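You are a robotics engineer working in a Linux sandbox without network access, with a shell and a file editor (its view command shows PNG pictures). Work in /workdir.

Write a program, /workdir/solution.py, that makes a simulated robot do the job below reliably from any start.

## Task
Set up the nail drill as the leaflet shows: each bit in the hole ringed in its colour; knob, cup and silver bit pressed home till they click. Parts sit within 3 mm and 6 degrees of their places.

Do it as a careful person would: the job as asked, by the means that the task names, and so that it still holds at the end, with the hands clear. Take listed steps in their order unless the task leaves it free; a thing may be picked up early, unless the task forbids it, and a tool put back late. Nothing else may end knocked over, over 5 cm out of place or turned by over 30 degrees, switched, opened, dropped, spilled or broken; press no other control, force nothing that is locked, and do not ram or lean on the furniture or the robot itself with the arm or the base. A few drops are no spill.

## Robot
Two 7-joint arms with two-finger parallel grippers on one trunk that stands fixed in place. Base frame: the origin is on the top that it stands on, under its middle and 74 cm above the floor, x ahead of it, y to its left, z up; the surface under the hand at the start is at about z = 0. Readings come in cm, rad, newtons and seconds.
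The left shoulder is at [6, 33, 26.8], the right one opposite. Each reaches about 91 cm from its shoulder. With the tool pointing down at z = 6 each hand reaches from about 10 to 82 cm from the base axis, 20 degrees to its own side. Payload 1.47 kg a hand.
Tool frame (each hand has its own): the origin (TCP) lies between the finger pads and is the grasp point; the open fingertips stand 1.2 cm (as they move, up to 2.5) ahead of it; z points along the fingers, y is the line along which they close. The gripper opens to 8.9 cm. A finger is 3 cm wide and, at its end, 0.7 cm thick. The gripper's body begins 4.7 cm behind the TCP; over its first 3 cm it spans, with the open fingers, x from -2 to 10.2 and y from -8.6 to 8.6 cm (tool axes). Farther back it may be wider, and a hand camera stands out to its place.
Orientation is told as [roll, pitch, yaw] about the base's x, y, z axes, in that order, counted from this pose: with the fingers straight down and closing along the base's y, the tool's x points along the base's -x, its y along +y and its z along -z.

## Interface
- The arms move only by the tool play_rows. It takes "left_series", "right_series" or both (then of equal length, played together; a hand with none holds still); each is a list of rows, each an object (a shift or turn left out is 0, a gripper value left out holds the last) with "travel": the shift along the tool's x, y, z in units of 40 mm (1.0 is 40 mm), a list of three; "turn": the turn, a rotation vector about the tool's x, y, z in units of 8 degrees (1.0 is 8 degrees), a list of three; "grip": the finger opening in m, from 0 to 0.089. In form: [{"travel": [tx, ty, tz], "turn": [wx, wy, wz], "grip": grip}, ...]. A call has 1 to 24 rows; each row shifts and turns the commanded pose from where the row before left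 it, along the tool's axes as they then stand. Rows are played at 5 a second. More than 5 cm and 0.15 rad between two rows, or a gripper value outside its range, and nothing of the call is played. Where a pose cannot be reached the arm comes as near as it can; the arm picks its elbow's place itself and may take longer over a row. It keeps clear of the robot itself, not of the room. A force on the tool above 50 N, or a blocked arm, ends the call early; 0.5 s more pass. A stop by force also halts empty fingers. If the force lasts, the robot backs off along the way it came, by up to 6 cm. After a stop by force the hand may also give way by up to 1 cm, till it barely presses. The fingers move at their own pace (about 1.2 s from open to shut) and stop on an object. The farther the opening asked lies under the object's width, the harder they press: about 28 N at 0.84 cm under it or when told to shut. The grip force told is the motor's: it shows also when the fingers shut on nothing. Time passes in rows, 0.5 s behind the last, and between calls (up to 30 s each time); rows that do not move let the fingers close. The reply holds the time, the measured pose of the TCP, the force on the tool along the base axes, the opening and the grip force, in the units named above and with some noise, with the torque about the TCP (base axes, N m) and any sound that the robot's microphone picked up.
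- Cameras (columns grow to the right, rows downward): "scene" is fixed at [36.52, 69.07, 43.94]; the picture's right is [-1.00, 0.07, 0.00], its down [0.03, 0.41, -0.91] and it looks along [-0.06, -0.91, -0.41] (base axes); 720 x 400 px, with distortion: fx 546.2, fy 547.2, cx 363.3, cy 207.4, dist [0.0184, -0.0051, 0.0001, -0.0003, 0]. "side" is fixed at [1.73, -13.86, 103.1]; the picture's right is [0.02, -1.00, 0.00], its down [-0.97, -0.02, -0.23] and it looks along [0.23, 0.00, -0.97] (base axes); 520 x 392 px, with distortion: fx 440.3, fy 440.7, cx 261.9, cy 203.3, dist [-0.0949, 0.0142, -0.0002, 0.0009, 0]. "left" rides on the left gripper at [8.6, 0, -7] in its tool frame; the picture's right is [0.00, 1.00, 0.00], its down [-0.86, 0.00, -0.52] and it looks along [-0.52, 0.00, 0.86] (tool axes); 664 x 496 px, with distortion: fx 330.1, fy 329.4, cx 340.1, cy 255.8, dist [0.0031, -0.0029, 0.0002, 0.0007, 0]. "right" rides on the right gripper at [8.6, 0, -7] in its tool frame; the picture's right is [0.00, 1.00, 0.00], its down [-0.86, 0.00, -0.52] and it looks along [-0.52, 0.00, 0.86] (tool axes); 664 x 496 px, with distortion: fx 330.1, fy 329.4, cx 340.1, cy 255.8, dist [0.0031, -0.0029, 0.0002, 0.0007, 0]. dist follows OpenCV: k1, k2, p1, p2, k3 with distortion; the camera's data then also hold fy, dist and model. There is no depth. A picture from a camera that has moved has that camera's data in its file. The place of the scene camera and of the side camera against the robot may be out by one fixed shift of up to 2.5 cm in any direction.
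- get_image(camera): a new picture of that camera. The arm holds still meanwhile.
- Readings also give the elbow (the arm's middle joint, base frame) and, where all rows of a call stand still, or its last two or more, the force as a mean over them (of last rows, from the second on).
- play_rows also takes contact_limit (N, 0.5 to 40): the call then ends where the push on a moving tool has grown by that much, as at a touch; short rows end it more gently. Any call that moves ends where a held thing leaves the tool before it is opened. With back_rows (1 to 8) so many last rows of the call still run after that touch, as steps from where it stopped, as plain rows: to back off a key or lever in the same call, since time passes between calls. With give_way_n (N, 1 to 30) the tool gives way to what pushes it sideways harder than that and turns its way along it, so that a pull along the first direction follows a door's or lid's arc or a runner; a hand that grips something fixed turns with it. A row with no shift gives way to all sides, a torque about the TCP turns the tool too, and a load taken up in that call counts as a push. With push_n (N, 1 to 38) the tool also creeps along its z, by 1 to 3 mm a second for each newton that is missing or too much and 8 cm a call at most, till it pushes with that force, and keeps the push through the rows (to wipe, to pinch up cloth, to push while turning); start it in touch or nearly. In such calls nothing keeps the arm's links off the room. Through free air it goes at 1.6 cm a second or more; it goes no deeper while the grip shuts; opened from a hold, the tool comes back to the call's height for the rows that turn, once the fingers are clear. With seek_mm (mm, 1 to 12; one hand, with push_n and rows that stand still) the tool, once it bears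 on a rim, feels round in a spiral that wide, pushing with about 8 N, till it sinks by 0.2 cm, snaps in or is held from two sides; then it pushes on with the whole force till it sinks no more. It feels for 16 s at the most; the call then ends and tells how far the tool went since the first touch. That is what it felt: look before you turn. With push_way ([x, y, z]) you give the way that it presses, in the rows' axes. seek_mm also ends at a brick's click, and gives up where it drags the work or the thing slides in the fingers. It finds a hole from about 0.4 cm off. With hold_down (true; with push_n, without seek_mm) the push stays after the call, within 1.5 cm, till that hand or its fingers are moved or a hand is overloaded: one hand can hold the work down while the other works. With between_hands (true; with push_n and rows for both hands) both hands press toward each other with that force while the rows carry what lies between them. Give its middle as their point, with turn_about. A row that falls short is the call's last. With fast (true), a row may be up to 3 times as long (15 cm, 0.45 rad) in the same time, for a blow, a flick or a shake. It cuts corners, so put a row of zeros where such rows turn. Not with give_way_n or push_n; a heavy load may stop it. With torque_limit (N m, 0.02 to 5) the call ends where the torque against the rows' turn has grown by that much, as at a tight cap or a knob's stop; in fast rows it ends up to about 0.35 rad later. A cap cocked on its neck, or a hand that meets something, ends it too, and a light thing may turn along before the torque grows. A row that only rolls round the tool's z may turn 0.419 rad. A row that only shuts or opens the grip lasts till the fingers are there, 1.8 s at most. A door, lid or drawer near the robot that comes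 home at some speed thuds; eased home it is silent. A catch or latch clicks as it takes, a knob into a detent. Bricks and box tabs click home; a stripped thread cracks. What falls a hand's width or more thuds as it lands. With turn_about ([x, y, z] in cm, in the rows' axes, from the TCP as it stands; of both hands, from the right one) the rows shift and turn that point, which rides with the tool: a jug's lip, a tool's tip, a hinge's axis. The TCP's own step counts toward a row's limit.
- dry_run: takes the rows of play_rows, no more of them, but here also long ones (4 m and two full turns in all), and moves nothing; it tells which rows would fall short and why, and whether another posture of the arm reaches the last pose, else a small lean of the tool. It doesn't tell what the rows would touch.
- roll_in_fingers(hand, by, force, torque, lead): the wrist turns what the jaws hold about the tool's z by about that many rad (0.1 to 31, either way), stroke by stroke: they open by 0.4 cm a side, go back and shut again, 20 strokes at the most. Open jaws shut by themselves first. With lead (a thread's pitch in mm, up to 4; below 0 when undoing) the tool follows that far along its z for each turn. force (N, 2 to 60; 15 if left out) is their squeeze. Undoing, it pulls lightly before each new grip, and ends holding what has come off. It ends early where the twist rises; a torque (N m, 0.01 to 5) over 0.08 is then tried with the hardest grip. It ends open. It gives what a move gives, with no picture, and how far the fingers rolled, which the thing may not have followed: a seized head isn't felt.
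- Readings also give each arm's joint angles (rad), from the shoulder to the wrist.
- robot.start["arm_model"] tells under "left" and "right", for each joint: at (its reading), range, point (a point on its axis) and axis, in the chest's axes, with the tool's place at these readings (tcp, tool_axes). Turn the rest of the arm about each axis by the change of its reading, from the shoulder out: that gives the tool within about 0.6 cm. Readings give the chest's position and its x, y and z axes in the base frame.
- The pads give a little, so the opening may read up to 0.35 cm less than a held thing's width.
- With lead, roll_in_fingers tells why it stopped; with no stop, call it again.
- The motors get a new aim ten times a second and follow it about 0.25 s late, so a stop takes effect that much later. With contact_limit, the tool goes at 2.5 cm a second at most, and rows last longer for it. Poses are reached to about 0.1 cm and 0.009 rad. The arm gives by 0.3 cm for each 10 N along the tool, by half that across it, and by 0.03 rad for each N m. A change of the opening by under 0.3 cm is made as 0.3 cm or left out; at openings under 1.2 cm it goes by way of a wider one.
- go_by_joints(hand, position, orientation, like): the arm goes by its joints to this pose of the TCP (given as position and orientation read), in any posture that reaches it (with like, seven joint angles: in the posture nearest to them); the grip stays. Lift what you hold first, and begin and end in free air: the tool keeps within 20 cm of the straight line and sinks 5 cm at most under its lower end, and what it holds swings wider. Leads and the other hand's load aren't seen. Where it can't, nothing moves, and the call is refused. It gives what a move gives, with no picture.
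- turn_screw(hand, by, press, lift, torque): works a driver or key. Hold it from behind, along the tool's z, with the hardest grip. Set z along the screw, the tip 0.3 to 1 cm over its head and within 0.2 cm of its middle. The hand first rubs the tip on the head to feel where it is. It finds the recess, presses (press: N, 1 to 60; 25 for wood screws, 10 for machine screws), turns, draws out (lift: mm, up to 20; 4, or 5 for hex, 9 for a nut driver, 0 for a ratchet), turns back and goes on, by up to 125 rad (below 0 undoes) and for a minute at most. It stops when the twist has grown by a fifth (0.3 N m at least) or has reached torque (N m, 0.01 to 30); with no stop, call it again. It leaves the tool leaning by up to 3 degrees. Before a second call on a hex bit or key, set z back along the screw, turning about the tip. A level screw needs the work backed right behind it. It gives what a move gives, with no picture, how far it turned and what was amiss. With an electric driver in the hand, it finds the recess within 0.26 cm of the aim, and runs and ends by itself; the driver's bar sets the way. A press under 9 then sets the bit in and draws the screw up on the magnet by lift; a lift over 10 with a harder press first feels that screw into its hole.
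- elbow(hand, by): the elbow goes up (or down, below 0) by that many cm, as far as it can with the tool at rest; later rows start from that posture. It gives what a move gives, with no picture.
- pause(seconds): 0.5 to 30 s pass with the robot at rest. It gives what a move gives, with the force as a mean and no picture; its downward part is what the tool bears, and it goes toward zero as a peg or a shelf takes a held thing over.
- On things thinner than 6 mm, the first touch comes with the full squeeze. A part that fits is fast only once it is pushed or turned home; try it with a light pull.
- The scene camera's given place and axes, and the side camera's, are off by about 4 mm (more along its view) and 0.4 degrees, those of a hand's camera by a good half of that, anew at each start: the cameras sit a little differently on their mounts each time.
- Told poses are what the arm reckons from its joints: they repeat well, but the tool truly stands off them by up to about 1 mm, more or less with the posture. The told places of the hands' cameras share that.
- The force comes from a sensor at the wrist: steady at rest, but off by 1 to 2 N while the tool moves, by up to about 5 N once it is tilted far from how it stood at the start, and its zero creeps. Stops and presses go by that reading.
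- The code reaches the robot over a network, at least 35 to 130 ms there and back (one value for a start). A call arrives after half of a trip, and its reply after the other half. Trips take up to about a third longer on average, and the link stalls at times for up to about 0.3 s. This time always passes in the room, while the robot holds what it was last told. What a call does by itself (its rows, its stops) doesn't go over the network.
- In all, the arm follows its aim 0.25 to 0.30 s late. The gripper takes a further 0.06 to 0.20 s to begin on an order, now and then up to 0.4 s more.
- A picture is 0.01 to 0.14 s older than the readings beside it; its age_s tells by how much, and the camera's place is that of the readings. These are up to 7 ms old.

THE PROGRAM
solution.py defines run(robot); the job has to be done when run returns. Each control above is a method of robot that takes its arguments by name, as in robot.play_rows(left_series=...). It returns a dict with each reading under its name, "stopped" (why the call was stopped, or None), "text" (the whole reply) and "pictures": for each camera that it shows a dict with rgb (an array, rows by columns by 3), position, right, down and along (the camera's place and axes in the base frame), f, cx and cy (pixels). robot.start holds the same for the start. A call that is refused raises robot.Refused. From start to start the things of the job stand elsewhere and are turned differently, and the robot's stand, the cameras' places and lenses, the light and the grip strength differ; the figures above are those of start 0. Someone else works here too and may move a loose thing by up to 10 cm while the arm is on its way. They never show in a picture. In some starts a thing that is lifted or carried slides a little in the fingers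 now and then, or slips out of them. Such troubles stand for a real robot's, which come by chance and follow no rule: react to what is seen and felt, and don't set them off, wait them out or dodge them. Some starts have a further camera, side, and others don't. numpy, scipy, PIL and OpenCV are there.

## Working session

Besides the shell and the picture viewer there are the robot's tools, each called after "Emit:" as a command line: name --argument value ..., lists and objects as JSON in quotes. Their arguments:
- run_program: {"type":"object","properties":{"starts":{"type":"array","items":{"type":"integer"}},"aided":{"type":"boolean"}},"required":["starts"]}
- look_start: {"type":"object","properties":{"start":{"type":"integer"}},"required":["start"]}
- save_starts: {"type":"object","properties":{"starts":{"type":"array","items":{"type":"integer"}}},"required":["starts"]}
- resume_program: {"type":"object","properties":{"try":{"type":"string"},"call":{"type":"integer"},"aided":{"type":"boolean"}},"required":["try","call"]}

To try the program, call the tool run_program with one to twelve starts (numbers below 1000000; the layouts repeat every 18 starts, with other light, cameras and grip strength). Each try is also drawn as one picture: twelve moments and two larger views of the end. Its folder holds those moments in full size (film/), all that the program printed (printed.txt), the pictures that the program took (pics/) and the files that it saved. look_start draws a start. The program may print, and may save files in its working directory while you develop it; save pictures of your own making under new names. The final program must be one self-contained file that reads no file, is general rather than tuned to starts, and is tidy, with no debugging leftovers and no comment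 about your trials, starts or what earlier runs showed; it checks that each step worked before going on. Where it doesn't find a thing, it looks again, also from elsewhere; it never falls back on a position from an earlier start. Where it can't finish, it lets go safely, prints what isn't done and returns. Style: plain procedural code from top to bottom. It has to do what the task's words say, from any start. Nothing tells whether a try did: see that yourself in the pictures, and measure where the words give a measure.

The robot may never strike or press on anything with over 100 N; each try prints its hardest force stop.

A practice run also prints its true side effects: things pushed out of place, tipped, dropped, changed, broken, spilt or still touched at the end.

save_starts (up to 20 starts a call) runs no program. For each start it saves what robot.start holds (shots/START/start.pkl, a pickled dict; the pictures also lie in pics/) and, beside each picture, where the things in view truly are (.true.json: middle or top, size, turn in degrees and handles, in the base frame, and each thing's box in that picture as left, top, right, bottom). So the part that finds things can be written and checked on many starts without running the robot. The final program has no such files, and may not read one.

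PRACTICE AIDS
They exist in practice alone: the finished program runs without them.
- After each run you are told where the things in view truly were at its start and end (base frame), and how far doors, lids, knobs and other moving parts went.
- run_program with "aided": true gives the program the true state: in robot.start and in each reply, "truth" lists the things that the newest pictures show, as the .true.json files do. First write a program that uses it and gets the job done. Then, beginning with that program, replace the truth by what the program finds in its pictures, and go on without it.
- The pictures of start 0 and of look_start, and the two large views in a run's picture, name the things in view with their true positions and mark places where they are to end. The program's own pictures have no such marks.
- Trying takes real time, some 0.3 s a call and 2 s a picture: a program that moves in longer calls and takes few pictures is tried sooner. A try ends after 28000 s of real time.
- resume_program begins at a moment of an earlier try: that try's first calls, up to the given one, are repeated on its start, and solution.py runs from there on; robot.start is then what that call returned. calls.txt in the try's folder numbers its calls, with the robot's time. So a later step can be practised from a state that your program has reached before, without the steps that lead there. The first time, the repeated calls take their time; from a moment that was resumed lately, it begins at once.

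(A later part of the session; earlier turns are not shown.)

```bash
cd /workdir && cat dev/p4_cam.py dev/p5_fit.py
```

```text
# ---------------------------------------------------------------- pictures

def told_camera(picture):
    axes = np.column_stack([picture["right"], picture["down"], picture["along"]])
    return frame(picture["position"], Rotation.from_matrix(axes).as_matrix())


def finger_mask(view, grow):
    """The pixels that the fingers of the camera's own hand cover."""
    mask = np.zeros(view["rgb"].shape[:2], np.uint8)
    shape = model("finger")
    knuckle = [(x, y, z) for x in (-1.5, 1.5) for y, z in ((-4.1, 0.3), (-4.1, 1.7), (-7, 0.2), (-7, 4.4), (-5.6, 3.2))]
    for pose in finger_poses(view["width"]):
        for points in [shape["edge"][shape["edge owner"] == i] for i in range(3)] + [knuckle]:
            pixels = project(view, apply(view["tool"] @ pose, points))
            cv2.fillConvexPoly(mask, cv2.convexHull(np.round(pixels * 8).astype(np.int32)), 1, shift=3)
    mask[440:] = 1
    return cv2.dilate(mask, np.ones((2 * grow + 1, 2 * grow + 1), np.uint8)) > 0


def prepare(view):
    """Adds a smoothed picture of even brightness, and the pixels that are free of the fingers."""
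    smooth = cv2.GaussianBlur(view["rgb"].astype(np.float32), (0, 0), 0.7)
    view["smooth"] = smooth * np.float32(150 / np.percentile(smooth[::4, ::4].max(2), 65))
    free = ~finger_mask(view, 3)
    free[:4], free[-4:], free[:, :4], free[:, -4:] = False, False, False, False
    view["free"] = free.astype(np.float32)
    return view


def look(hand):
    """A new picture of a hand's camera, with all that is needed to measure in it."""
    picture = W["robot"].get_image(camera=hand)["pictures"][hand]
    tool = told_camera(picture) @ inv(W["told mount"][hand])
    other = other_hand(hand)
    return prepare({"hand": hand, "rgb": np.asarray(picture["rgb"]), "tool": tool, "camera": tool @ W["mount"][hand],
                    "focal": np.array([picture["f"], picture.get("fy", picture["f"])]),
                    "centre": np.array([picture["cx"], picture["cy"]]), "dist": picture.get("dist", np.zeros(5)),
                    "width": W["width"][hand], "q": dict(W["q"]),
                    "other hand": hand_slabs(W["tool"][other], W["width"][other])})


def project(view, points):
    """Pixels of points given in the base frame."""
    local = (points - view["camera"][:3, 3]) @ view["camera"][:3, :3]
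    x, y = (np.clip(local[..., i] / np.maximum(local[..., 2], 0.01), -3, 3) for i in range(2))
    k1, k2, p1, p2 = view["dist"][:4]
    r2 = np.minimum(x * x + y * y, 2.5)
    gain = 1 + k1 * r2 + k2 * r2 * r2 + 2 * p1 * y + 2 * p2 * x
    return np.stack([x * gain + p2 * r2, y * gain + p1 * r2], -1) * view["focal"] + view["centre"]


def on_level(view, pixels, height):
    """Where the rays of pixels meet a level plane."""
    flat = (pixels - view["centre"]) / view["focal"]
    rays = np.concatenate([flat, np.ones(flat.shape[:-1] + (1,))], -1) @ view["camera"][:3, :3].T
    eye = view["camera"][:3, 3]
    return eye + rays * ((height - eye[2]) / np.minimum(rays[..., 2], -0.05))[..., None]


def viewpoints(hand, eye, target, count=12):
    """Tool poses that put the camera at the eye, looking at the target, with the picture turned every way."""
    camera = axis_frame(eye, np.subtract(target, eye))
    mount = frame(turn=-0.17 * X) @ inv(W["mount"][hand])
    return np.array([camera @ frame(turn=Z * 2 * np.pi * i / count) @ mount for i in range(count)])


def stand_at(hand, tools, extra=0.0, reserved=()):
    """Brings the tool to the handiest of several poses in free air; tells whether one was in reach."""
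    slabs = obstacles() + list(reserved)
    wrists = apply(tools, [-25 * Z])[:, 0]
    fits = (np.minimum(*hand_gaps(tools, W["width"][hand], slabs)) > 3) & (gaps(wrists, slabs) > 5)
    fits &= np.linalg.norm(wrists - W["arm"][hand]["point"][0], axis=1) < 70
    extra = np.where(fits, extra, np.inf)
    waiting = np.argsort(extra)[:fits.sum()]
    cost, q = np.full(len(tools), np.inf), np.zeros((len(tools), 7))
    for _ in range(8):
        while len(waiting) and extra[waiting[0]] + 0.7 < cost.min():
            these, waiting = waiting[:60], waiting[60:]
            cost[these], q[these] = postures(hand, tools[these, None], slabs)
            cost[these] += extra[these] + np.clip(5 - arm_room(hand, q[these], slabs), 0, 5)
        best = cost.argmin()
        if not np.isfinite(cost[best]):
            break
        try:
            travel(hand, q[best])
            return True
        except Trouble as trouble:
            log("stand_at", trouble)  #DEV
            cost[np.linalg.norm(q[:, :4] - q[best, :4], axis=1) < 0.5] = np.inf
    return False


def begin(robot):
    W.update(robot=robot, tool={}, q={}, width={}, clicks=0, faults=[], mistaken=[], held={}, at={}, walls=[], dice=np.random.default_rng(0))
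    W.update({"table colour": {}, "in": {}, "views": [], "last seen": {}, "park": {}, "refused": {hand: [] for hand in HANDS}})
    W.update(unseen=np.ones(GROUND.shape[:2]), table=np.zeros(GROUND.shape[:2], bool))
    read_arms(robot.start)
    note(robot.start)
    W["told mount"] = {hand: inv(W["tool"][hand]) @ told_camera(robot.start["pictures"][hand]) for hand in HANDS}
    W["mount"] = dict(W["told mount"])


# ---------------------------------------------------------------- measuring by edges

SIDES = np.array([X, Y, Z, (X + Y) / 2 ** 0.5, (X - Y) / 2 ** 0.5])


def blocked(points, eye, slabs, grow=0.0):
    """Which slabs stand between each point and the eye."""
    slabs = np.array(slabs, np.float32).reshape(-1, 16)
    planes = (SIDES @ slabs[:, :12].reshape(-1, 3, 4)).astype(np.float32)
    corner = (slabs[:, 12] + slabs[:, 13] - 2 * slabs[:, 15]) / 2 ** 0.5 + slabs[:, 15]
    half = np.c_[slabs[:, 12:15], corner, corner] + np.float32(grow)
    points = np.asarray(points, np.float32)
    enter, leave = np.zeros((len(points), len(slabs)), np.float32), np.ones((len(points), len(slabs)), np.float32)
    for i in range(len(SIDES)):
        here = points @ planes[:, i, :3].T + planes[:, i, 3]
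        rate = 1 / (eye.astype(np.float32) @ planes[:, i, :3].T + planes[:, i, 3] - here + np.float32(1e-6))
        middle, span = -here * rate, half[:, i] * np.abs(rate)
        enter, leave = np.maximum(enter, middle - span), np.minimum(leave, middle + span)
    return enter < leave


def slabs_of(name, pose):
    return [slab(pose @ place, size, rounding) for place, size, rounding in model(name)["bulk"]]


def sample(image, pixels):
    """An image's values at pixels; zero outside it."""
    flat = pixels.reshape(-1, 2).astype(np.float32)
    grid = np.concatenate([flat, np.zeros((-len(flat) % 256 + 256, 2), np.float32)]).reshape(-1, 256, 2)
    values = cv2.remap(image, grid, None, cv2.INTER_LINEAR)
    return values.reshape(grid.size // 2, -1)[:len(flat)].reshape(pixels.shape[:-1] + image.shape[2:])


def self_hidden(name, points, owners, eye):
    """Which points on the pieces of a thing its other pieces hide; all in the thing's own frame."""
    own = blocked(points, eye, model(name)["slabs"], -0.02)
    own[np.arange(len(points)), owners] = False
    return own.any(1)


def hidden(view, points, others):
    eye = view["camera"][:3, 3]
    return blocked(points + 0.1 * unit(eye - points), eye, list(others) + view["other hand"], 0.03).any(1)


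def contours(view, name, pose, others=()):
    """Points on the edges of a thing that a view shows, and their steps along the edge."""
    shape = model(name)
    eye = apply(inv(pose), view["camera"][:3, 3])
    one, two = (np.sum((eye - shape["edge"]) * shape[side], 1) > 0 for side in ("one", "two"))
    shown = np.flatnonzero((one != two) | (one & shape["sharp"]))
    shown = shown[~self_hidden(name, shape["edge"][shown], shape["edge owner"][shown], eye)]
    points = apply(pose, shape["edge"][shown])
    shown = shown[~hidden(view, points, others) & (sample(view["free"], project(view, points)) > 0.99)]
    return shape["edge"][shown], shape["along"][shown]


def edge_offsets(view, points, steps, span):
    """How far off its point the nearest clear edge runs, across the expected one; in pixels."""
    pixels = project(view, points)
    along = project(view, points + steps / 2) - project(view, points - steps / 2)
    length = np.linalg.norm(along, axis=1) + 1e-9
    along /= length[:, None]
    across = along[:, ::-1] * (1, -1)
    offsets = np.arange(-span - 1.5, span + 1.6, 0.5)
    line = pixels[:, None] + offsets[:, None] * across[:, None]
    values = sum(sample(view["smooth"], line + k * np.clip(length / 3, 0.7, 3)[:, None, None] * along[:, None])
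                 for k in (-1, 0, 1)) / 3
    slope = np.linalg.norm(values[:, 2:] - values[:, :-2], axis=2)
    offsets = offsets[1:-1]
    peak = (slope[:, 1:-1] >= slope[:, 2:]) & (slope[:, 1:-1] > slope[:, :-2])
    liking = peak * np.minimum(slope[:, 1:-1], 9) ** 0.7 * np.exp(-0.5 * (offsets[1:-1] / (0.8 * span)) ** 2)
    best, row = liking.argmax(1) + 1, np.arange(len(points))
    before, top, after = slope[row, best - 1], slope[row, best], slope[row, best + 1]
    offset = offsets[best] + 0.25 * np.clip((before - after) / np.minimum(before - 2 * top + after, -1e-6), -1, 1)
    clear = np.clip((top - 1.0) / 4, 0, 1) * peak.any(1)
    return pixels, across, offset, clear, np.minimum(length, 8)


def align(sights, slack, axes, others=(), spans=(5, 3, 2, 2)):
    """The one motion that lays the edges of things on those in the pictures.

    Each sight is a view, a name and a pose; slack tells how far they may shift along and turn about the axes.
    Also gives the share of the edges that the pictures bear out, and their length in pixels.
    """
    slack, change, motion = np.array(slack, float), np.zeros(6), np.eye(4)
    nudges = [axes @ frame(*np.split(1e-3 * one, 2)) @ inv(axes) for one in np.eye(6)]
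    for span in spans:
        rows, misses, weights, borne, total = [np.zeros((0, 6))], [], [], 0, 0
        for view, name, pose in sights:
            pose = motion @ pose
            local, steps = contours(view, name, pose, others)
            if len(local):
                points = apply(pose, local)
                pixels, across, offset, clear, length = edge_offsets(view, points, steps @ pose[:3, :3].T, span)
                rows.append(np.column_stack([np.sum((project(view, apply(nudge, points)) - pixels) * across, 1) * 1e3
                                             for nudge in nudges]) * slack)
                misses += list(offset)
                weights += list(clear * length / 2)
                borne += np.sum(length * clear * (np.abs(offset) < 1.3))
                total += length.sum()
        rows, misses, step = np.vstack(rows), np.array(misses), np.zeros(6)
        for scale in (span / 2, span / 3, span / 4):
            weight = np.array(weights) / (1 + ((misses - rows @ step) / scale) ** 2)
            step = np.linalg.solve(rows.T @ (rows * weight[:, None]) + np.eye(6), rows.T @ (weight * misses) - change)
        change += step
        motion = axes @ frame(*np.split(change * slack, 2)) @ inv(axes)
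    return motion, borne / max(total, 1), total


def fit(views, name, pose, slack, axes=None, **options):
    """A thing's pose bettered by its edges; the slack counts about its middle and along the base's axes."""
    axes = frame(apply(pose, model(name)["middle"])) if axes is None else axes
    motion, borne, total = align([(view, name, pose) for view in views], slack, axes, **options)
    return motion @ pose, borne, total
```

```bash
cd /workdir && cat dev/p6_find.py
```

```text
# ---------------------------------------------------------------- finding by colour

# Each colour against the table's, as logarithms: brightness, red over green, blue over green; then their spreads.
COLOURS = {
    "white": (0.65, -0.43, 0.44, 0.22, 0.07, 0.08), "shade": (0.25, -0.33, 0.37, 0.35, 0.11, 0.11),
    "dark": (-0.65, -0.4, 0.48, 0.33, 0.17, 0.12), "hole": (-1.0, -0.35, 0.45, 0.5, 0.25, 0.25),
    "grey": (-0.1, -0.44, 0.5, 0.3, 0.08, 0.07), "clear": (0.15, -0.36, 0.46, 0.16, 0.08, 0.06),
    "steel": (0.2, -0.35, 0.4, 0.35, 0.11, 0.12), "rose": (0.2, -0.13, 0.41, 0.35, 0.08, 0.08),
    "wood": (0.22, -0.25, 0.13, 0.25, 0.05, 0.07), "brass": (0.0, -0.22, -0.42, 0.3, 0.08, 0.17),
    "blue": (-0.1, -0.78, 1.0, 0.35, 0.2, 0.17), "green": (-0.3, -1.15, 0.02, 0.35, 0.25, 0.12),
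    "red": (-0.25, 0.55, 0.37, 0.35, 0.17, 0.13), "purple": (-0.1, -0.05, 1.05, 0.35, 0.12, 0.2),
    "yellow": (0.2, -0.3, -0.6, 0.3, 0.08, 0.22), "pink": (0.15, 0.04, 0.57, 0.35, 0.11, 0.1),
    "orange": (-0.1, 0.15, -0.16, 0.33, 0.06, 0.08), "knurl": (-1.0, -0.15, 0.3, 0.35, 0.2, 0.2),
    "slate": (-0.3, -0.46, 0.51, 0.33, 0.08, 0.07), "ring": (0.25, -0.3, 0.3, 0.25, 0.7, 0.7),
    "magenta": (-0.05, 0.22, 0.64, 0.33, 0.13, 0.1), "print": (0.45, -0.4, 0.38, 0.4, 0.07, 0.08)}


def shades(view):
    """The picture as brightness and two tints, counted from the table's colour."""
    if "shades" not in view:
        logs = np.log(cv2.GaussianBlur(view["rgb"].astype(np.float32), (0, 0), 0.7) + 3)
        few = logs[::4, ::4].reshape(-1, 3)
        red, blue = few[:, 0] - few[:, 1], few[:, 1] - few[:, 2]
        table = few[(red > 0.25) & (red < 0.8) & (blue > 0.3) & (blue < 0.9) & (few[:, 0] > 3.8)]
        if len(table) > 0.04 * len(few):
            depth = table[:, 0] - table[:, 2]
            low, high = np.percentile(depth, (40, 90))
            W["table colour"][view["hand"]] = np.median(table[(depth >= low) & (depth <= high)], 0)
        logs -= W["table colour"].get(view["hand"], np.log(np.float32([126, 80, 46])))
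        view["shades"] = np.dstack([logs.mean(2), logs[..., 0] - logs[..., 1], logs[..., 2] - logs[..., 1]])
    return view["shades"]


def likeness(view, colour):
    """How much each pixel looks like a colour, from 0 to 1."""
    if colour not in view:
        bright, red, blue = np.moveaxis(shades(view), 2, 0)
        if colour == "table":
            sheen = np.clip((blue - red) / 0.62, 0, 1)
            off = ((red + 0.28 * sheen) / 0.04) ** 2 + ((blue - 0.34 * sheen) / 0.05) ** 2
            off += ((bright - 0.4 * sheen) / np.where(bright < 0, np.float32(0.45), np.float32(0.2))) ** 2
            view["off table"] = off + 5 * sheen ** 2
            view[colour] = 1 / (1 + (off / 16) ** 2)
        else:
            likeness(view, "table")
            mean, spread = np.split(np.float32(COLOURS[colour]), 2)
            bright = np.clip(mean[0], bright, bright + view.get("shadow", 0))
            off = sum(((plane - m) / s) ** 2 for plane, m, s in zip((bright, red, blue), mean, spread))
            view[colour] = 1 / (1 + (off / 8) ** 2) / (1 + np.exp(np.clip((off - view["off table"]) / 3, -20, 20)))
    return view[colour]


def cover(view, slabs, balls=None, grow=0.0):
    """The pixels in which slabs or balls show."""
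    height, width = view["free"].shape
    pixels = np.dstack(np.meshgrid(np.arange(1.5, width, 4), np.arange(1.5, height, 4))).reshape(-1, 2)
    eye, points = view["camera"][:3, 3], on_level(view, pixels, -0.5)
    hit = blocked(points, eye, slabs, grow).any(1)
    if balls is not None:
        towards = unit(points - eye) @ (balls[0] - eye).T
        hit |= ((towards > 0) & (np.sum((balls[0] - eye) ** 2, 1) - towards ** 2 < balls[1] ** 2)).any(1)
    return cv2.resize(hit.reshape(height // 4, -1).astype(np.float32), (width, height)) > 0.25


def open_pixels(view, skip=()):
    """The pixels in which neither the robot nor a known thing shows."""
    if "covers" not in view:
        balls = [arm_balls(hand, link_poses(hand, view["q"][hand]))[0] for hand in (view["hand"], other_hand(view["hand"]))]
        arms = cover(view, TRUNK, (np.vstack([balls[0][:17], balls[1]]), np.r_[ARM_BALLS[:17, 4], ARM_BALLS[:, 4]] + 0.5), 0.2)
        view["no arm"] = view["free"] * ~arms
        view["covers"] = {None: (None, cover(view, view["other hand"], grow=0.4))}
    taken = view["covers"][None][1]
    for name, pose in W["at"].items():
        if name not in skip:
            if view["covers"].get(name, (None,))[0] is not pose:
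                view["covers"][name] = pose, cover(view, slabs_of(name, pose), grow=0.05)
            taken = taken | view["covers"][name][1]
    return view["no arm"] * ~taken


def probes(name):
    """A few points of a thing's faces and edges, spread evenly over each colour."""
    shape = model(name)
    if "probes" not in shape:
        dice, faces = np.random.default_rng(0), []
        colours = [colour for colour in sorted(set(shape["colour"])) if colour in COLOURS]
        share = np.array([shape["area"][shape["colour"] == colour].sum() for colour in colours]) ** 0.6
        for colour, count in zip(colours, (150 * share / share.sum() + 1).astype(int)):
            running = np.cumsum(shape["area"] * (shape["colour"] == colour))
            faces += list(np.searchsorted(running, (np.arange(count) + dice.random(count)) / count * running[-1]))
        bend = np.linalg.norm(shape["one"] - shape["two"], axis=1)
        running = np.cumsum(np.linalg.norm(shape["along"], axis=1) * bend * shape["outer"])
        edges = np.searchsorted(running, (np.arange(110) + dice.random(110)) / 110 * running[-1])
        shape["probes"] = np.array(faces), edges
    return shape["probes"]


def agreement(view, name, poses, usable, others=None):
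    """How well a thing at each pose explains the colours in and around it, and how much of it is in sight.

    A thing that stands among others is hidden by their slabs; else all that is not usable counts as hidden.
    """
    shape, (faces, edges) = model(name), probes(name)
    eye = apply(inv(poses), view["camera"][None, :3, 3])
    facing = np.clip(np.sum(unit(eye - shape["centre"][faces]) * shape["normal"][faces], 2), 0, 0.8) ** 1.5
    pixels = project(view, apply(poses, shape["centre"][faces]))
    shown = [True, True]
    for i, (points, owners) in enumerate(((shape["centre"][faces], shape["face owner"][faces]),
                                          (shape["edge"][edges], shape["edge owner"][edges]))):
        if len(poses) == 1 or name in RACKED:
            shown[i] = ~self_hidden(name, np.tile(points, (len(poses), 1)), np.tile(owners, len(poses)),
                                    np.repeat(eye[:, 0], len(points), 0)).reshape(len(poses), -1)
    facing *= shown[0]
    if others is None:
        weight = facing * sample(usable, pixels)
    else:
        weight = facing * sample(view["no arm"], pixels) * ~hidden(view, apply(poses[0], shape["centre"][faces]), others)
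    inside = np.zeros(facing.shape)
    for colour in set(shape["colour"][faces]):
        these = shape["colour"][faces] == colour
        inside[:, these] = np.maximum(sample(likeness(view, colour), pixels[:, these]), 0.45 * (colour == "steel"))
    sight = unit(eye - shape["edge"][edges])
    one, two = (np.sum(sight * shape[side][edges], 2, keepdims=True) for side in ("one", "two"))
    outward = shape["one"][edges] * np.abs(two) + shape["two"][edges] * np.abs(one) + 1e-6
    outward = unit(outward - sight * np.sum(outward * sight, 2, keepdims=True))
    gap = 0.04 * shape["reach"] ** 0.5 + 2.5 * np.linalg.norm(eye, axis=2, keepdims=True) / view["focal"][0]
    pixels = project(view, apply(poses, shape["edge"][edges] + gap * outward))
    rim = ((one * two)[..., 0] < 0.02) * shown[1] * sample(usable, pixels)
    outside = 0.6 * (1 - sample(likeness(view, KEYS[kind(name)]), pixels)) + 0.4 * sample(likeness(view, "table"), pixels)
    inside = np.sum(weight * inside, 1) / (weight.sum(1) + 0.03 * facing.sum(1) + 1e-9)
    outside = (np.sum(rim * outside, 1) + 1.7) / (rim.sum(1) + 2)
    return inside * outside ** 1.5, weight.sum(1) / (facing.sum(1) + 1e-9)


def resting_poses(name):
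    """The ways in which a thing can lie on a level top."""
    shape, poses = model(name), []
    for tilt, lift in RESTS[kind(name)]:
        pose = frame(turn=X * np.radians(tilt))
        middle, lowest = apply(pose, shape["middle"]), apply(pose, shape["edge"])[:, 2].min()
        poses.append(shifted(pose, (-middle[0], -middle[1], lift - lowest)))
    return poses


def spin(poses, centres, angles):
    """Poses turned about upright axes through the centres."""
    turn = np.tile(np.eye(4), (len(angles), 1, 1))
    turn[:, :3, :3] = rot(angles[:, None] * Z)
    return shifted(turn @ shifted(poses, -centres), centres)


def best_pose_at(view, name, rest, seed, usable):
    """A random search for the pose that best explains the picture around a pixel of the thing's key colour."""
    shape, dice = model(name), W["dice"]
    faces = probes(name)[0]
    keyed = apply(rest, shape["centre"][faces[shape["colour"][faces] == KEYS[kind(name)]]])
    count = int(np.clip(60 * shape["reach"], 100, 700))
    anchors = keyed[dice.integers(len(keyed), size=count)]
    places = on_level(view, np.tile(seed, (count, 1)), anchors[:, 2])
    poses = shifted(spin(np.tile(rest, (count, 1, 1)), anchors, dice.uniform(0, 2 * np.pi, count)), places - anchors)
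    shift, turn = 0.25 * shape["reach"] ** 0.7, 0.25
    for count in range(7):
        if count in (3, 5) and name in RACKED:
            head = np.tile(apply(poses[0], keyed.mean(0)), (90, 1))
            poses = np.concatenate([poses, spin(np.tile(poses[0], (90, 1, 1)), head, np.arange(90) * np.pi / 45)])
        score, seen = agreement(view, name, poses, usable)
        best = np.argsort(-score * np.minimum(seen + 0.4, 1))[:12]
        poses = poses[np.r_[best, best[dice.integers(1 + dice.integers(12, size=120))]]]
        noise = dice.normal(0, 1, (len(poses), 3)) * (np.arange(len(poses)) >= 12)[:, None]
        poses = shifted(spin(poses, apply(poses, [shape["middle"]])[:, 0], noise[:, 2] * turn), noise * (shift, shift, 0))
        shift, turn = 0.65 * shift, 0.65 * turn
    return poses[0], score[best[0]]


def scale_at(view, point):
    """Pixels to the centimetre at a point."""
    return view["focal"][0] / max(3.0, (point - view["camera"][:3, 3]) @ view["camera"][:3, 2])


def middle_of(name, pose):
    return apply(pose, model(name)["middle"])


def judge(views, name, pose, skip, among=False):
    """How well a pose agrees with the colours of each picture, and how well each shows it."""
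    scores, weights, middle = np.zeros(len(views)), np.zeros(len(views)), middle_of(name, pose)
    others = occluders(skip) if among else None
    for i, view in enumerate(views):
        scale = scale_at(view, middle)
        if np.all(np.abs(project(view, middle) - view["centre"]) < view["centre"] + 0.5 * scale * model(name)["reach"]):
            score, seen = agreement(view, name, pose[None], open_pixels(view, skip), others)
            scores[i], weights[i] = score[0], seen[0] ** 2 * (scale / 8) ** 3
    return scores, weights


def weigh(views, name, pose, skip, among=False, slack=ON_TOP, axes=None):
    """A pose bettered by its edges, and a score for how well it explains the pictures."""
    weights = judge(views, name, pose, skip, among)[1]
    best = [views[i] for i in np.argsort(-weights)[:3] if weights[i] > 0.2 * weights.max()]
    span = int(np.clip(0.5 * scale_at(best[0], pose[:3, 3]), 5, 12)) if best else 5
    pose, borne, _ = fit(best, name, pose, slack, axes, others=occluders(skip), spans=(span, 4, 3, 2))
    scores, weights = judge(views, name, pose, skip, among)
    return scores @ weights / (weights.sum() + 0.1) * (0.2 + 0.8 * borne), pose


def reversed_pose(name, pose):
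    """The thing in the same place with its ends swapped."""
    return spin(pose[None], middle_of(name, pose)[None], np.array([np.pi]))[0]


def on_table(view, pose, name, usable):
    """Whether the picture shows table all round a thing."""
    angles = np.arange(40) * 2.4
    spread = np.linspace(1.0, 4.0, 40) + model(name)["reach"]
    ring = middle_of(name, pose) * (1, 1, 0) + spread[:, None] * np.c_[np.cos(angles), np.sin(angles), 0 * angles]
    weight = sample(usable, project(view, ring))
    return weight @ sample(likeness(view, "table"), project(view, ring)) > 0.2 * weight.sum()


def guesses_on_top(view, name, skip, near, radius, level):
    """Poses of a thing that rests on a level top, one for each patch of its key colour."""
    shape, usable = model(name), open_pixels(view, skip)
    ground = on_level(view, np.dstack(np.meshgrid(*[np.arange(0.0, n, 2) for n in usable.shape[::-1]])), level + 1)
    size = np.ptp(shape["centre"][shape["colour"] == KEYS[kind(name)]], axis=0).min().clip(0.8, 6)
    scale = scale_at(view, ground[len(ground) // 3, ground.shape[1] // 2])
    strength = cv2.GaussianBlur((likeness(view, KEYS[kind(name)]) * usable)[::2, ::2], (0, 0), 0.1 * size * scale)
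    strength *= (np.linalg.norm(ground[..., :2] - near[:2], axis=2) < radius + shape["reach"]) & within_reach(ground)
    strength *= strength > 0.25
    strength *= 0.1 + cv2.blur(likeness(view, "table")[::2, ::2], (int(scale * (1 + shape["reach"])) | 1,) * 2)
    for _ in range(6):
        row, column = np.unravel_index(strength.argmax(), strength.shape)
        if not strength[row, column]:
            return
        strength *= np.linalg.norm(ground - ground[row, column], axis=2) > 0.5 + 0.7 * shape["reach"]
        for rest in resting_poses(name)[:None if name in W["last seen"] else 1]:
            pose, score = best_pose_at(view, name, shifted(rest, Z * level), 2.0 * np.array([column, row]), usable)
            if score > 0.25 and (level or on_table(view, pose, name, usable)):
                yield pose
                if kind(name) in ("base", "block", "cup", "handpiece"):
                    yield reversed_pose(name, pose)


def search_rack(views, name, slots=RACK_SLOTS, least=0.28):
    """The pose of a part that stands in one of the rack's slots; None if it is not seen there."""
    found = [(least, None)]
    for x in slots:
        mouth = W["at"]["rack"] @ frame((x, 0, RACK_TOP))
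        pose = shifted(mouth, -Z * RACK_DEPTH)
        taken = any(np.linalg.norm(one[:2, 3] - mouth[:2, 3]) < 1 for other, one in W["at"].items() if other != name)
        if not taken and judge(views, name, pose, (name,), True)[0].max() > least / 2:
            found.append(weigh(views, name, pose, (name,), True, IN_HOLE, mouth))
    W["found"] = found  #DEV
    log("  rack", name, np.round([one[0] for one in found[1:]], 2))  #DEV
    return max(found, key=lambda one: one[0])[1]


def search(views, name, fresh=1, near=np.zeros(3), radius=np.inf, least=0.33, loyalty=1.08):
    """The pose of a thing that is looked for in the newest pictures and judged in all; None if it is not seen."""
    skip = (name,) + BENEATH.get(kind(name), ())
    found = [(least, None)]
    if name in W["at"]:
        score, pose = weigh(views, name, W["at"][name], skip)
        found.append((loyalty * score, pose))
    for view in views[-fresh:]:
        for pose in guesses_on_top(view, name, skip, near, radius, 0.0):
            if all(one != name or np.linalg.norm(spot - middle_of(name, pose)) > 2.5 for one, spot in W["mistaken"]):
                found.append(weigh(views, name, pose, skip))
    W["found"] = found  #DEV
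    return max(found, key=lambda one: one[0])[1]


def within_reach(points):
    """Whether points lie within the arms' reach and on this side of the wall."""
    near = np.linalg.norm(np.abs(points[..., :2]) - (6, 33), axis=-1) < 95
    return near & (gaps(points, W["walls"]) > -2) if "leaflet" in W["at"] else near
```

```bash
cd /workdir && cat dev/p7_survey.py dev/p8_work.py
```

```text
# ---------------------------------------------------------------- the survey

GROUND = np.stack(np.meshgrid(np.arange(-12, 100, 2.0), np.arange(-86, 87, 2.0), [0.5]), -1)[:, :, 0]
LOOSE = ["rack", "block", "handpiece", "hood", "cup", "knob", "purple sleeve 1", "purple sleeve 2",
         "orange sleeve 1", "orange sleeve 2"]


def calibrate(hand, views):
    """Finds how a hand's camera truly sits from where the fingers show at several openings."""
    free = np.ones_like(views[0]["free"])
    free[410:] = 0
    tries = []
    for x in (-0.3, 0, 0.3):
        for y in (-0.2, 0, 0.2):
            camera = shifted(W["told mount"][hand], (x, y, 0))
            sights = [({**view, "camera": camera, "free": free, "other hand": []}, "finger", pose)
                      for view in views for pose in finger_poses(view["width"])]
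            motion, borne, _ = align(sights, (0.25, 0.25, 0.3, 0.002, 0.002, 0.002), camera, spans=(8, 6, 4, 3, 2))
            tries.append((borne, inv(motion) @ camera))
    borne, mount = max(tries, key=lambda one: one[0])
    if borne > 0.5:
        W["mount"][hand] = mount
    log("calib", hand, round(borne, 2), (inv(W["told mount"][hand]) @ W["mount"][hand])[:3, 3])  #DEV


def wall(side, distance):
    return slab(frame((distance + 20) * side, Z * np.arctan2(side[1], side[0])), (40, 400, 200))


def find_leaflet(views):
    """The leaflet stands behind the drill's base and faces the same way."""
    dice, base = W["dice"], W["at"]["base"]
    guess, spread = np.array([[0, 22, 0.0]]), np.array([10, 7, 0.15])
    for _ in range(7):
        tries = np.vstack([guess, guess[dice.integers(len(guess), size=300)] + dice.normal(0, spread, (300, 3))])
        poses = np.array([base @ frame((x, y, 0), Z * yaw) for x, y, yaw in tries])
        scores, seen = np.array([agreement(view, "leaflet", poses, open_pixels(view)) for view in views]).transpose(1, 0, 2)
        score = np.sum(scores * seen, 0) / (seen.sum(0) + 0.2)
        guess, spread = tries[np.argsort(-score)[:10]], 0.6 * spread
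    pose, borne, total = fit(views, "leaflet", poses[score.argmax()], ON_TOP, others=occluders(), spans=(10, 6, 4, 3))
    log("leaflet", round(score.max(), 2), round(borne, 2), round(total), pp(pose))  #DEV
    return pose if score.max() > 0.4 and borne > 0.3 else None


def take_stock(views):
    """Notes which parts of the table the pictures show sharply; the wall stands at its edge behind the leaflet."""
    for view in views:
        pixels = project(view, GROUND)
        shown = sample(open_pixels(view), pixels) > 0.99
        distance = np.linalg.norm(GROUND - view["camera"][:3, 3], axis=2)
        W["unseen"] *= np.where(shown, np.clip(distance / 70, 0, 1) ** 3, 1)
        W["table"] |= ndimage.binary_opening(shown & (sample(likeness(view, "table"), pixels) > 0.7), np.ones((3, 3)))
    back = max((X, Y, -Y), key=lambda side: side @ W["at"]["base"][:3, 1])
    edge = np.max(GROUND[W["table"]] @ back, initial=0)
    W["walls"] = [wall(back, max(edge, apply(W["at"]["leaflet"], (0, 15, 0)) @ back))]


def place_at(name, pose):
    """Notes where a thing stands; what sits in or on it goes along."""
    if name in W["at"]:
        for part, holder in W["in"].items():
            if holder == name and part in W["at"]:
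                place_at(part, pose @ inv(W["at"][name]) @ W["at"][part])
    W["at"][name] = pose


def found_at(name, pose, holder=None):
    """Notes where a thing was seen, and what bears it."""
    place_at(name, spun_like(name, pose, W["at"].get(name, pose)))
    W["in"].pop(name, None)
    if holder:
        W["in"][name] = holder
    if name == "handpiece" and pose[2, 3] > 1.5:
        W["at"]["rest"] = frame(apply(pose, Z * 4.6) * (1, 1, 0), Z * np.arctan2(pose[1, 2], pose[0, 2]))


def identify(names, fresh):
    """Looks for the things that are not yet known in the newest pictures."""
    for name in names:
        pose = None if name in W["at"] else search(W["views"], name, fresh)
        if pose is not None:
            log("found", name, round(max(one[0] for one in W["found"]), 2), pp(pose))  #DEV
            found_at(name, pose)


def look_over(hand, eyes, target, extra=0.0):
    """Takes a picture of the target from the handiest of several places; tells whether one was in reach."""
    tools = np.concatenate([viewpoints(hand, eye, target) for eye in eyes])
    if not stand_at(hand, tools, np.repeat(extra + np.zeros(len(eyes)), 12)):
        return False
    W["views"] = W["views"][-7:] + [look(hand)]
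    return True


def find_station():
    """Finds the drill's base and the leaflet from high up, where nothing on the table can be in the way."""
    W["walls"] = [slab(frame((60, 0, 0)), (80, 300, 28)), wall(X, 70), wall(Y, 47), wall(-Y, 47)]
    for hand in HANDS:
        move(hand, (shifted(W["tool"][hand], Z * max(1, 40 - W["tool"][hand][2, 3])), 4))
        views = [look(hand)]
        for width in (5, 2):
            set_width(hand, width)
            views.append(look(hand))
        set_width(hand, OPEN)
        calibrate(hand, views)
    order = sorted(HANDS, key=lambda hand: SIDE[hand] * W["tool"][hand][1, 3])
    for count, (eye, target) in enumerate((((33, 20, 48), (33, 16, 0)), ((40, 16, 48), (52, 14, 0)),
                                           ((36, 30, 46), (42, 38, 0)), ((26, 14, 46), (26, 4, 0)))):
        for hand in order:
            look_over(hand, [np.multiply(eye, (1, SIDE[hand], 1))], np.multiply(target, (1, SIDE[hand], 1)))
        if count and W["views"]:
            W["at"].clear()
            identify(["base"], len(W["views"]))
            leaflet = find_leaflet(W["views"]) if W["at"] else None
            if leaflet is not None:
                W["at"]["leaflet"] = leaflet
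                return take_stock(W["views"])
    raise Trouble("the drill's base and the leaflet were not found")


def hunt(names, near, spread):
    """Looks at the parts of the table that have not been seen sharply, until the things are found."""
    for count in range(20):
        if count in (0, 5, 12) and "rack" in W["at"] and (set(names) & set(RACKED)) - set(W["at"]):
            if count or gaps(near, slabs_of("rack", W["at"]["rack"])) < 3:
                inspect_rack({0: 0.3, 5: -0.7, 12: 0.7}[count])
        missing = [name for name in names if name not in W["at"]]
        if not missing:
            return
        if count == 10:
            W["last seen"].update(dict.fromkeys(missing, near))
        slabs = obstacles()
        chance = W["unseen"] * (gaps(GROUND, slabs) > 0.5) * within_reach(GROUND) * np.where(W["table"], 1, 0.5)
        chance = chance / (1 + (np.linalg.norm(GROUND[..., :2] - near[:2], axis=2) / spread) ** 4)
        target = GROUND.reshape(-1, 3)[(ndimage.gaussian_filter(chance, 3) * chance ** 0.3).argmax()]
        patch = np.linalg.norm(GROUND - target, axis=2) < 12
        eyes = target + np.array([(x, y, z) for x in (-13, 0, 13) for y in (-13, 0, 13) for z in (27, 36)])
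        gain = np.array([chance[patch] @ ~blocked(GROUND[patch], eye, slabs).any(1) for eye in eyes])
        log("hunt", missing, target)  #DEV
        for hand in sorted(HANDS, key=lambda hand: -SIDE[hand] * target[1]):
            if not W["held"].get(hand):
                park(other_hand(hand))
                if look_over(hand, eyes, target, 4 * (1 - gain / (gain.max() + 1e-12)) + 0.05 * eyes[:, 2]):
                    take_stock(W["views"][-1:])
                    identify(missing, 1)
                    break
        W["unseen"][np.linalg.norm(GROUND - target, axis=2) < 7] *= 0.3


def park(hand):
    """Takes an idle hand up and out to its own side."""
    if len(W["park"]) == 2:
        if route(hand, W["park"][hand]) is None:
            travel(other_hand(hand), W["park"][other_hand(hand)])
        return travel(hand, W["park"][hand])
    spots = np.multiply([(22, 50, 38), (28, 42, 40), (30, 35, 42), (32, 28, 44)], (1, SIDE[hand], 1))
    tools = np.array([frame(spot, rot(Z * yaw) @ TOOL_DOWN) for spot in spots for yaw in np.arange(8) * np.pi / 4])
    if not stand_at(hand, tools, np.repeat(np.arange(len(spots)), 8)):
        raise Trouble(f"the {hand} arm cannot get out of the way")
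    W["park"][hand] = W["q"][hand]


def look_closely(target, sides, distance):
    """A picture of a place from one of the given sides, by whichever hand gets there."""
    eyes = [target + distance * unit(side + Z * rise) for rise in (1.3, 2.5) for side in sides]
    for hand in sorted(HANDS, key=lambda hand: -SIDE[hand] * target[1]):
        if not W["held"].get(hand):
            park(other_hand(hand))
            extra = [9 * blocked([target], eye, occluders(), -1).any() + 0.1 * eye[2] for eye in eyes]
            if look_over(hand, eyes, target, np.array(extra)):
                return True
    return False


def inspect_rack(slant=0.0):
    """Looks at the rack from both its sides and notes what stands in it."""
    views = []
    for side in (1, -1):
        rack = W["at"]["rack"]
        if look_closely(apply(rack, Z * 3), [side * rack[:3, 1] + slant * rack[:3, 0]], 24):
            views.append(W["views"][-1])
            pose = search(views, "rack", near=rack[:3, 3], radius=11)
            if pose is not None:
                found_at("rack", pose)
            take_stock(views[-1:])
    for name in RACKED:
        pose = None if name in W["at"] else search_rack(views or W["views"], name)
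        if pose is not None:
            found_at(name, pose, "rack")


def survey():
    """Finds every part."""
    find_station()
    for hand in HANDS:
        park(hand)
    identify(LOOSE, len(W["views"]))
    hunt(["rack"], W["at"]["base"][:3, 3], 40)
    if "rack" in W["at"]:
        inspect_rack()
    identify(LOOSE, 2)
    identify(RACKED, len(W["views"]))
    hunt(LOOSE + RACKED, W["at"]["base"][:3, 3], 40)


# ---------------------------------------------------------------- choosing a grip

# Where each part is held: the height on it, how far the fingertips reach past that, and its width there.
GRIPS = {"block": (1.7, 0.55, 5.0), "hood": (4.4, 1.2, 5.7), "knob": (1.05, 0.55, 2.76), "cup": (3.3, 1.0, 3.6),
         "handpiece": (6.3, 0.8, 2.4), "brush": (4.1, 0.8, 1.2), "purple sleeve": (1.45, 0.5, 1.3),
         "orange sleeve": (1.45, 0.5, 1.3), "green bit": (3.3, 0.6, 1.0), "yellow bit": (3.6, 0.75, 1.0),
         "pink bit": (3.05, 0.6, 0.9), "white bit": (3.25, 0.65, 0.8), "silver bit": (3.45, 0.7, 0.7),
         "red bit": (3.2, 0.6, 1.2), "blue bit": (3.15, 0.65, 1.1)}
PAD, GAPE, LET_GO = 3.1, 1.6, 0.7


def seat(holder, spot, mouth, depth, hole=True, click=False):
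    """Where a part belongs: in a hole of its holder or over a peg, whose mouth is at the given height."""
    return dict(holder=holder, foot=frame((*spot, mouth - depth)), depth=depth, hole=hole, click=click)


def home(place):
    return W["at"][place["holder"]] @ place["foot"]


def spins(name, count=16):
    """The turns about its own axis that leave a part the same."""
    count = {"block": 1, "hood": 2}.get(name, count)
    return np.array([frame(turn=Z * 2 * np.pi * i / count) for i in range(count)])


def spun_like(name, pose, like):
    """The same placing of a part, turned about its axis to be as near as can be to another."""
    turn = inv(pose) @ like
    angle = np.arctan2(turn[1, 0] - turn[0, 1], turn[0, 0] + turn[1, 1])
    step = {"base": 2 * np.pi, "block": 2 * np.pi, "hood": np.pi, "rack": np.pi}.get(name, 1e-6)
    return pose @ frame(turn=Z * step * np.round(angle / step))


def is_lying(pose):
    return pose[2, 2] < 0.7


def ways_to_hold(name, pose):
    """Tool poses in a part's own frame, what each costs, and the poses of the part that they may be applied to."""
    height, deep, width = GRIPS[kind(name)]
    holds, costs = [], []

    def add(tilt, along, deep, flip, cost):
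        slant = frame(Z * height, Y * (np.pi - tilt))
        holds.append(slant @ frame((-along, 0, deep - fingertip(width)), Z * flip))
        costs.append(cost)

    if not is_lying(pose):
        for tilt in np.radians([0, -15, 15, -30, 30, -45]):
            for flip in (0, np.pi) if name == "block" else (0,):
                add(tilt, 0, deep, flip, 4 * abs(tilt))
        return np.array(holds), np.array(costs), pose @ spins(name)
    pose = axis_frame(pose[:3, 3], pose[:3, 2])
    above = apply(pose, Z * height)[2] - 0.6 * (pose[2, 3] > 1.5 and name == "handpiece") - (0.3 if width > 2 else 0.05)
    deep = min(deep, 0.65 * above)
    for lean in np.radians([-45, -30, -18, -8, 8, 16, 24, 32, 40, 48, 56]):
        sine = abs(np.sin(lean))
        inset = (above + 0.33 * (sine + np.cos(lean) - 1) - deep * np.cos(lean)) / sine
        for flip in (0, np.pi) if inset > 0.4 else ():
            add(np.arccos(pose[2, 2]) - lean, np.sign(lean) * (min(inset, 2.2) - PAD / 2), deep, flip, 0.5 * (flip == 0))
    return np.array(holds), np.array(costs), pose[None]


def best_paths(hand, paths, width, slabs, extra):
    """The cost, the path and the first posture of the best path in each row."""
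    cost = hand_costs(paths.reshape(-1, *paths.shape[2:]), width, slabs).reshape(paths.shape[:2]) + extra
    q, fits = np.zeros((*cost.shape, 7)), np.isfinite(cost)
    if fits.any():
        strain, q[fits] = postures(hand, paths[fits], slabs, W["park"][other_hand(hand)])
        cost[fits] += strain
    rows, best = np.arange(len(cost)), cost.argmin(1)
    return cost[rows, best], paths[rows, best], q[rows, best]


def pick_paths(name, poses, holds):
    """For each hold and each pose of a part: the tool above it, and at it."""
    tools = poses[None] @ holds[:, None]
    rise = Z * 4.5 if is_lying(poses[0]) else poses[0, :3, 2] * 4.5
    return np.stack([shifted(tools, rise), tools], 2)


def short_by(name, holds, place):
    """How far short of its seat a part has to be let go, for the fingers to stay clear."""
    corners = [(x, 0, fingertip(GRIPS[kind(name)][2]) - 0.33) for x in (0.33 - PAD / 2, PAD / 2 - 0.33)]
    lowest = apply(holds, corners)[..., 2].min(1) - 0.33
    return np.maximum(0, place["depth"] * place["hole"] + 0.25 - lowest)


def plan_placing(hand, name, holds, place):
    """For each hold, the best way down to the seat: cost, tool poses and first posture."""
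    short = short_by(name, holds, place)
    heights = np.c_[0 * short + place["depth"] + (5.5 if name == "hood" else 4.5), short]
    paths = shifted(np.repeat((home(place) @ spins(name)[None] @ holds[:, None])[:, :, None], 2, 2),
                    heights[:, None, :, None] * home(place)[:3, 2])
    extra = np.where(short > place["depth"] - 0.45, np.inf, 2 * short)
    watcher = unit((W["arm"][other_hand(hand)]["point"][0] - home(place)[:3, 3])[:2])
    askew = 1 - np.abs(paths[:, :, 0, :2, 1] @ watcher)
    return best_paths(hand, paths, GRIPS[kind(name)][2] + LET_GO, obstacles((name,)), extra[:, None] + askew)


def plan_fetch(name, pose, place):
    """The hand and the hold with which a part can both be taken and be brought to its seat."""
    holds, costs, poses = ways_to_hold(name, pose)
    ways, width, slabs, plans = pick_paths(name, poses, holds), GRIPS[kind(name)][2], obstacles((name,)), []
    shut = hand_gaps(ways[:, :, 1].reshape(-1, 4, 4), width, slabs)[1].reshape(ways.shape[:2])
    for hand in HANDS:
        cost, paths, q = best_paths(hand, ways, width + GAPE, slabs, costs[:, None] + np.where(shut > 0.03, 0, np.inf))
        fits = np.isfinite(cost)
        if place and fits.any():
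            cost[fits] += plan_placing(hand, name, holds[fits], place)[0]
        best = cost.argmin()
        plans.append(dict(cost=cost[best], hand=hand, hold=holds[best], path=paths[best], q=q[best]))
    return min(plans, key=lambda plan: plan["cost"])


def plan_aside(hand, name, place):
    """The way down to a bare spot of the table where the held part can be left and then be taken for its seat."""
    hold, slabs, dice = inv(W["held"][hand][1]), obstacles((name,)), W["dice"]
    room = gaps(GROUND, slabs) - model(name)["reach"]
    bare = ndimage.binary_erosion(W["table"], iterations=2 + int(model(name)["reach"] / 2)) & (room > 4)
    liking = np.minimum(room, 14) - 0.3 * np.linalg.norm(GROUND - (35, 0, 0), axis=2) + dice.normal(0, 3, room.shape)
    spots = GROUND[bare][np.argsort(-liking[bare])[:8]] * (1, 1, 0)
    rests = {is_lying(rest): rest for rest in resting_poses(name)[::-1] if apply(rest, model(name)["edge"])[:, 2].min() < 0.1}
    rest = min((rest @ roll for rest in rests.values() for roll in spins(name, 72)), key=lambda rest: (rest @ hold)[2, 2])
    rest = rest if (rest @ hold)[2, 2] < -0.45 else np.eye(4)
    poses = np.array([frame(spot, Z * yaw) @ rest for spot in spots for yaw in np.arange(8) * np.pi / 4])
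    plans = []
    if len(poses):
        tools = shifted(poses @ hold, 0.15 * Z)
        paths = np.stack([shifted(tools, 4.5 * Z), tools], 1)[:, None]
        cost, paths, q = best_paths(hand, paths, GRIPS[kind(name)][2] + LET_GO, slabs, 0)
        for i in np.argsort(cost + dice.random(len(cost)))[:min(12, np.isfinite(cost).sum())]:
            plans.append(dict(cost=cost[i] + plan_fetch(name, poses[i], place)["cost"], path=paths[i], q=q[i]))
            if plans[-1]["cost"] < 4:
                break
    return min(plans, key=lambda plan: plan["cost"], default=dict(cost=np.inf))
```

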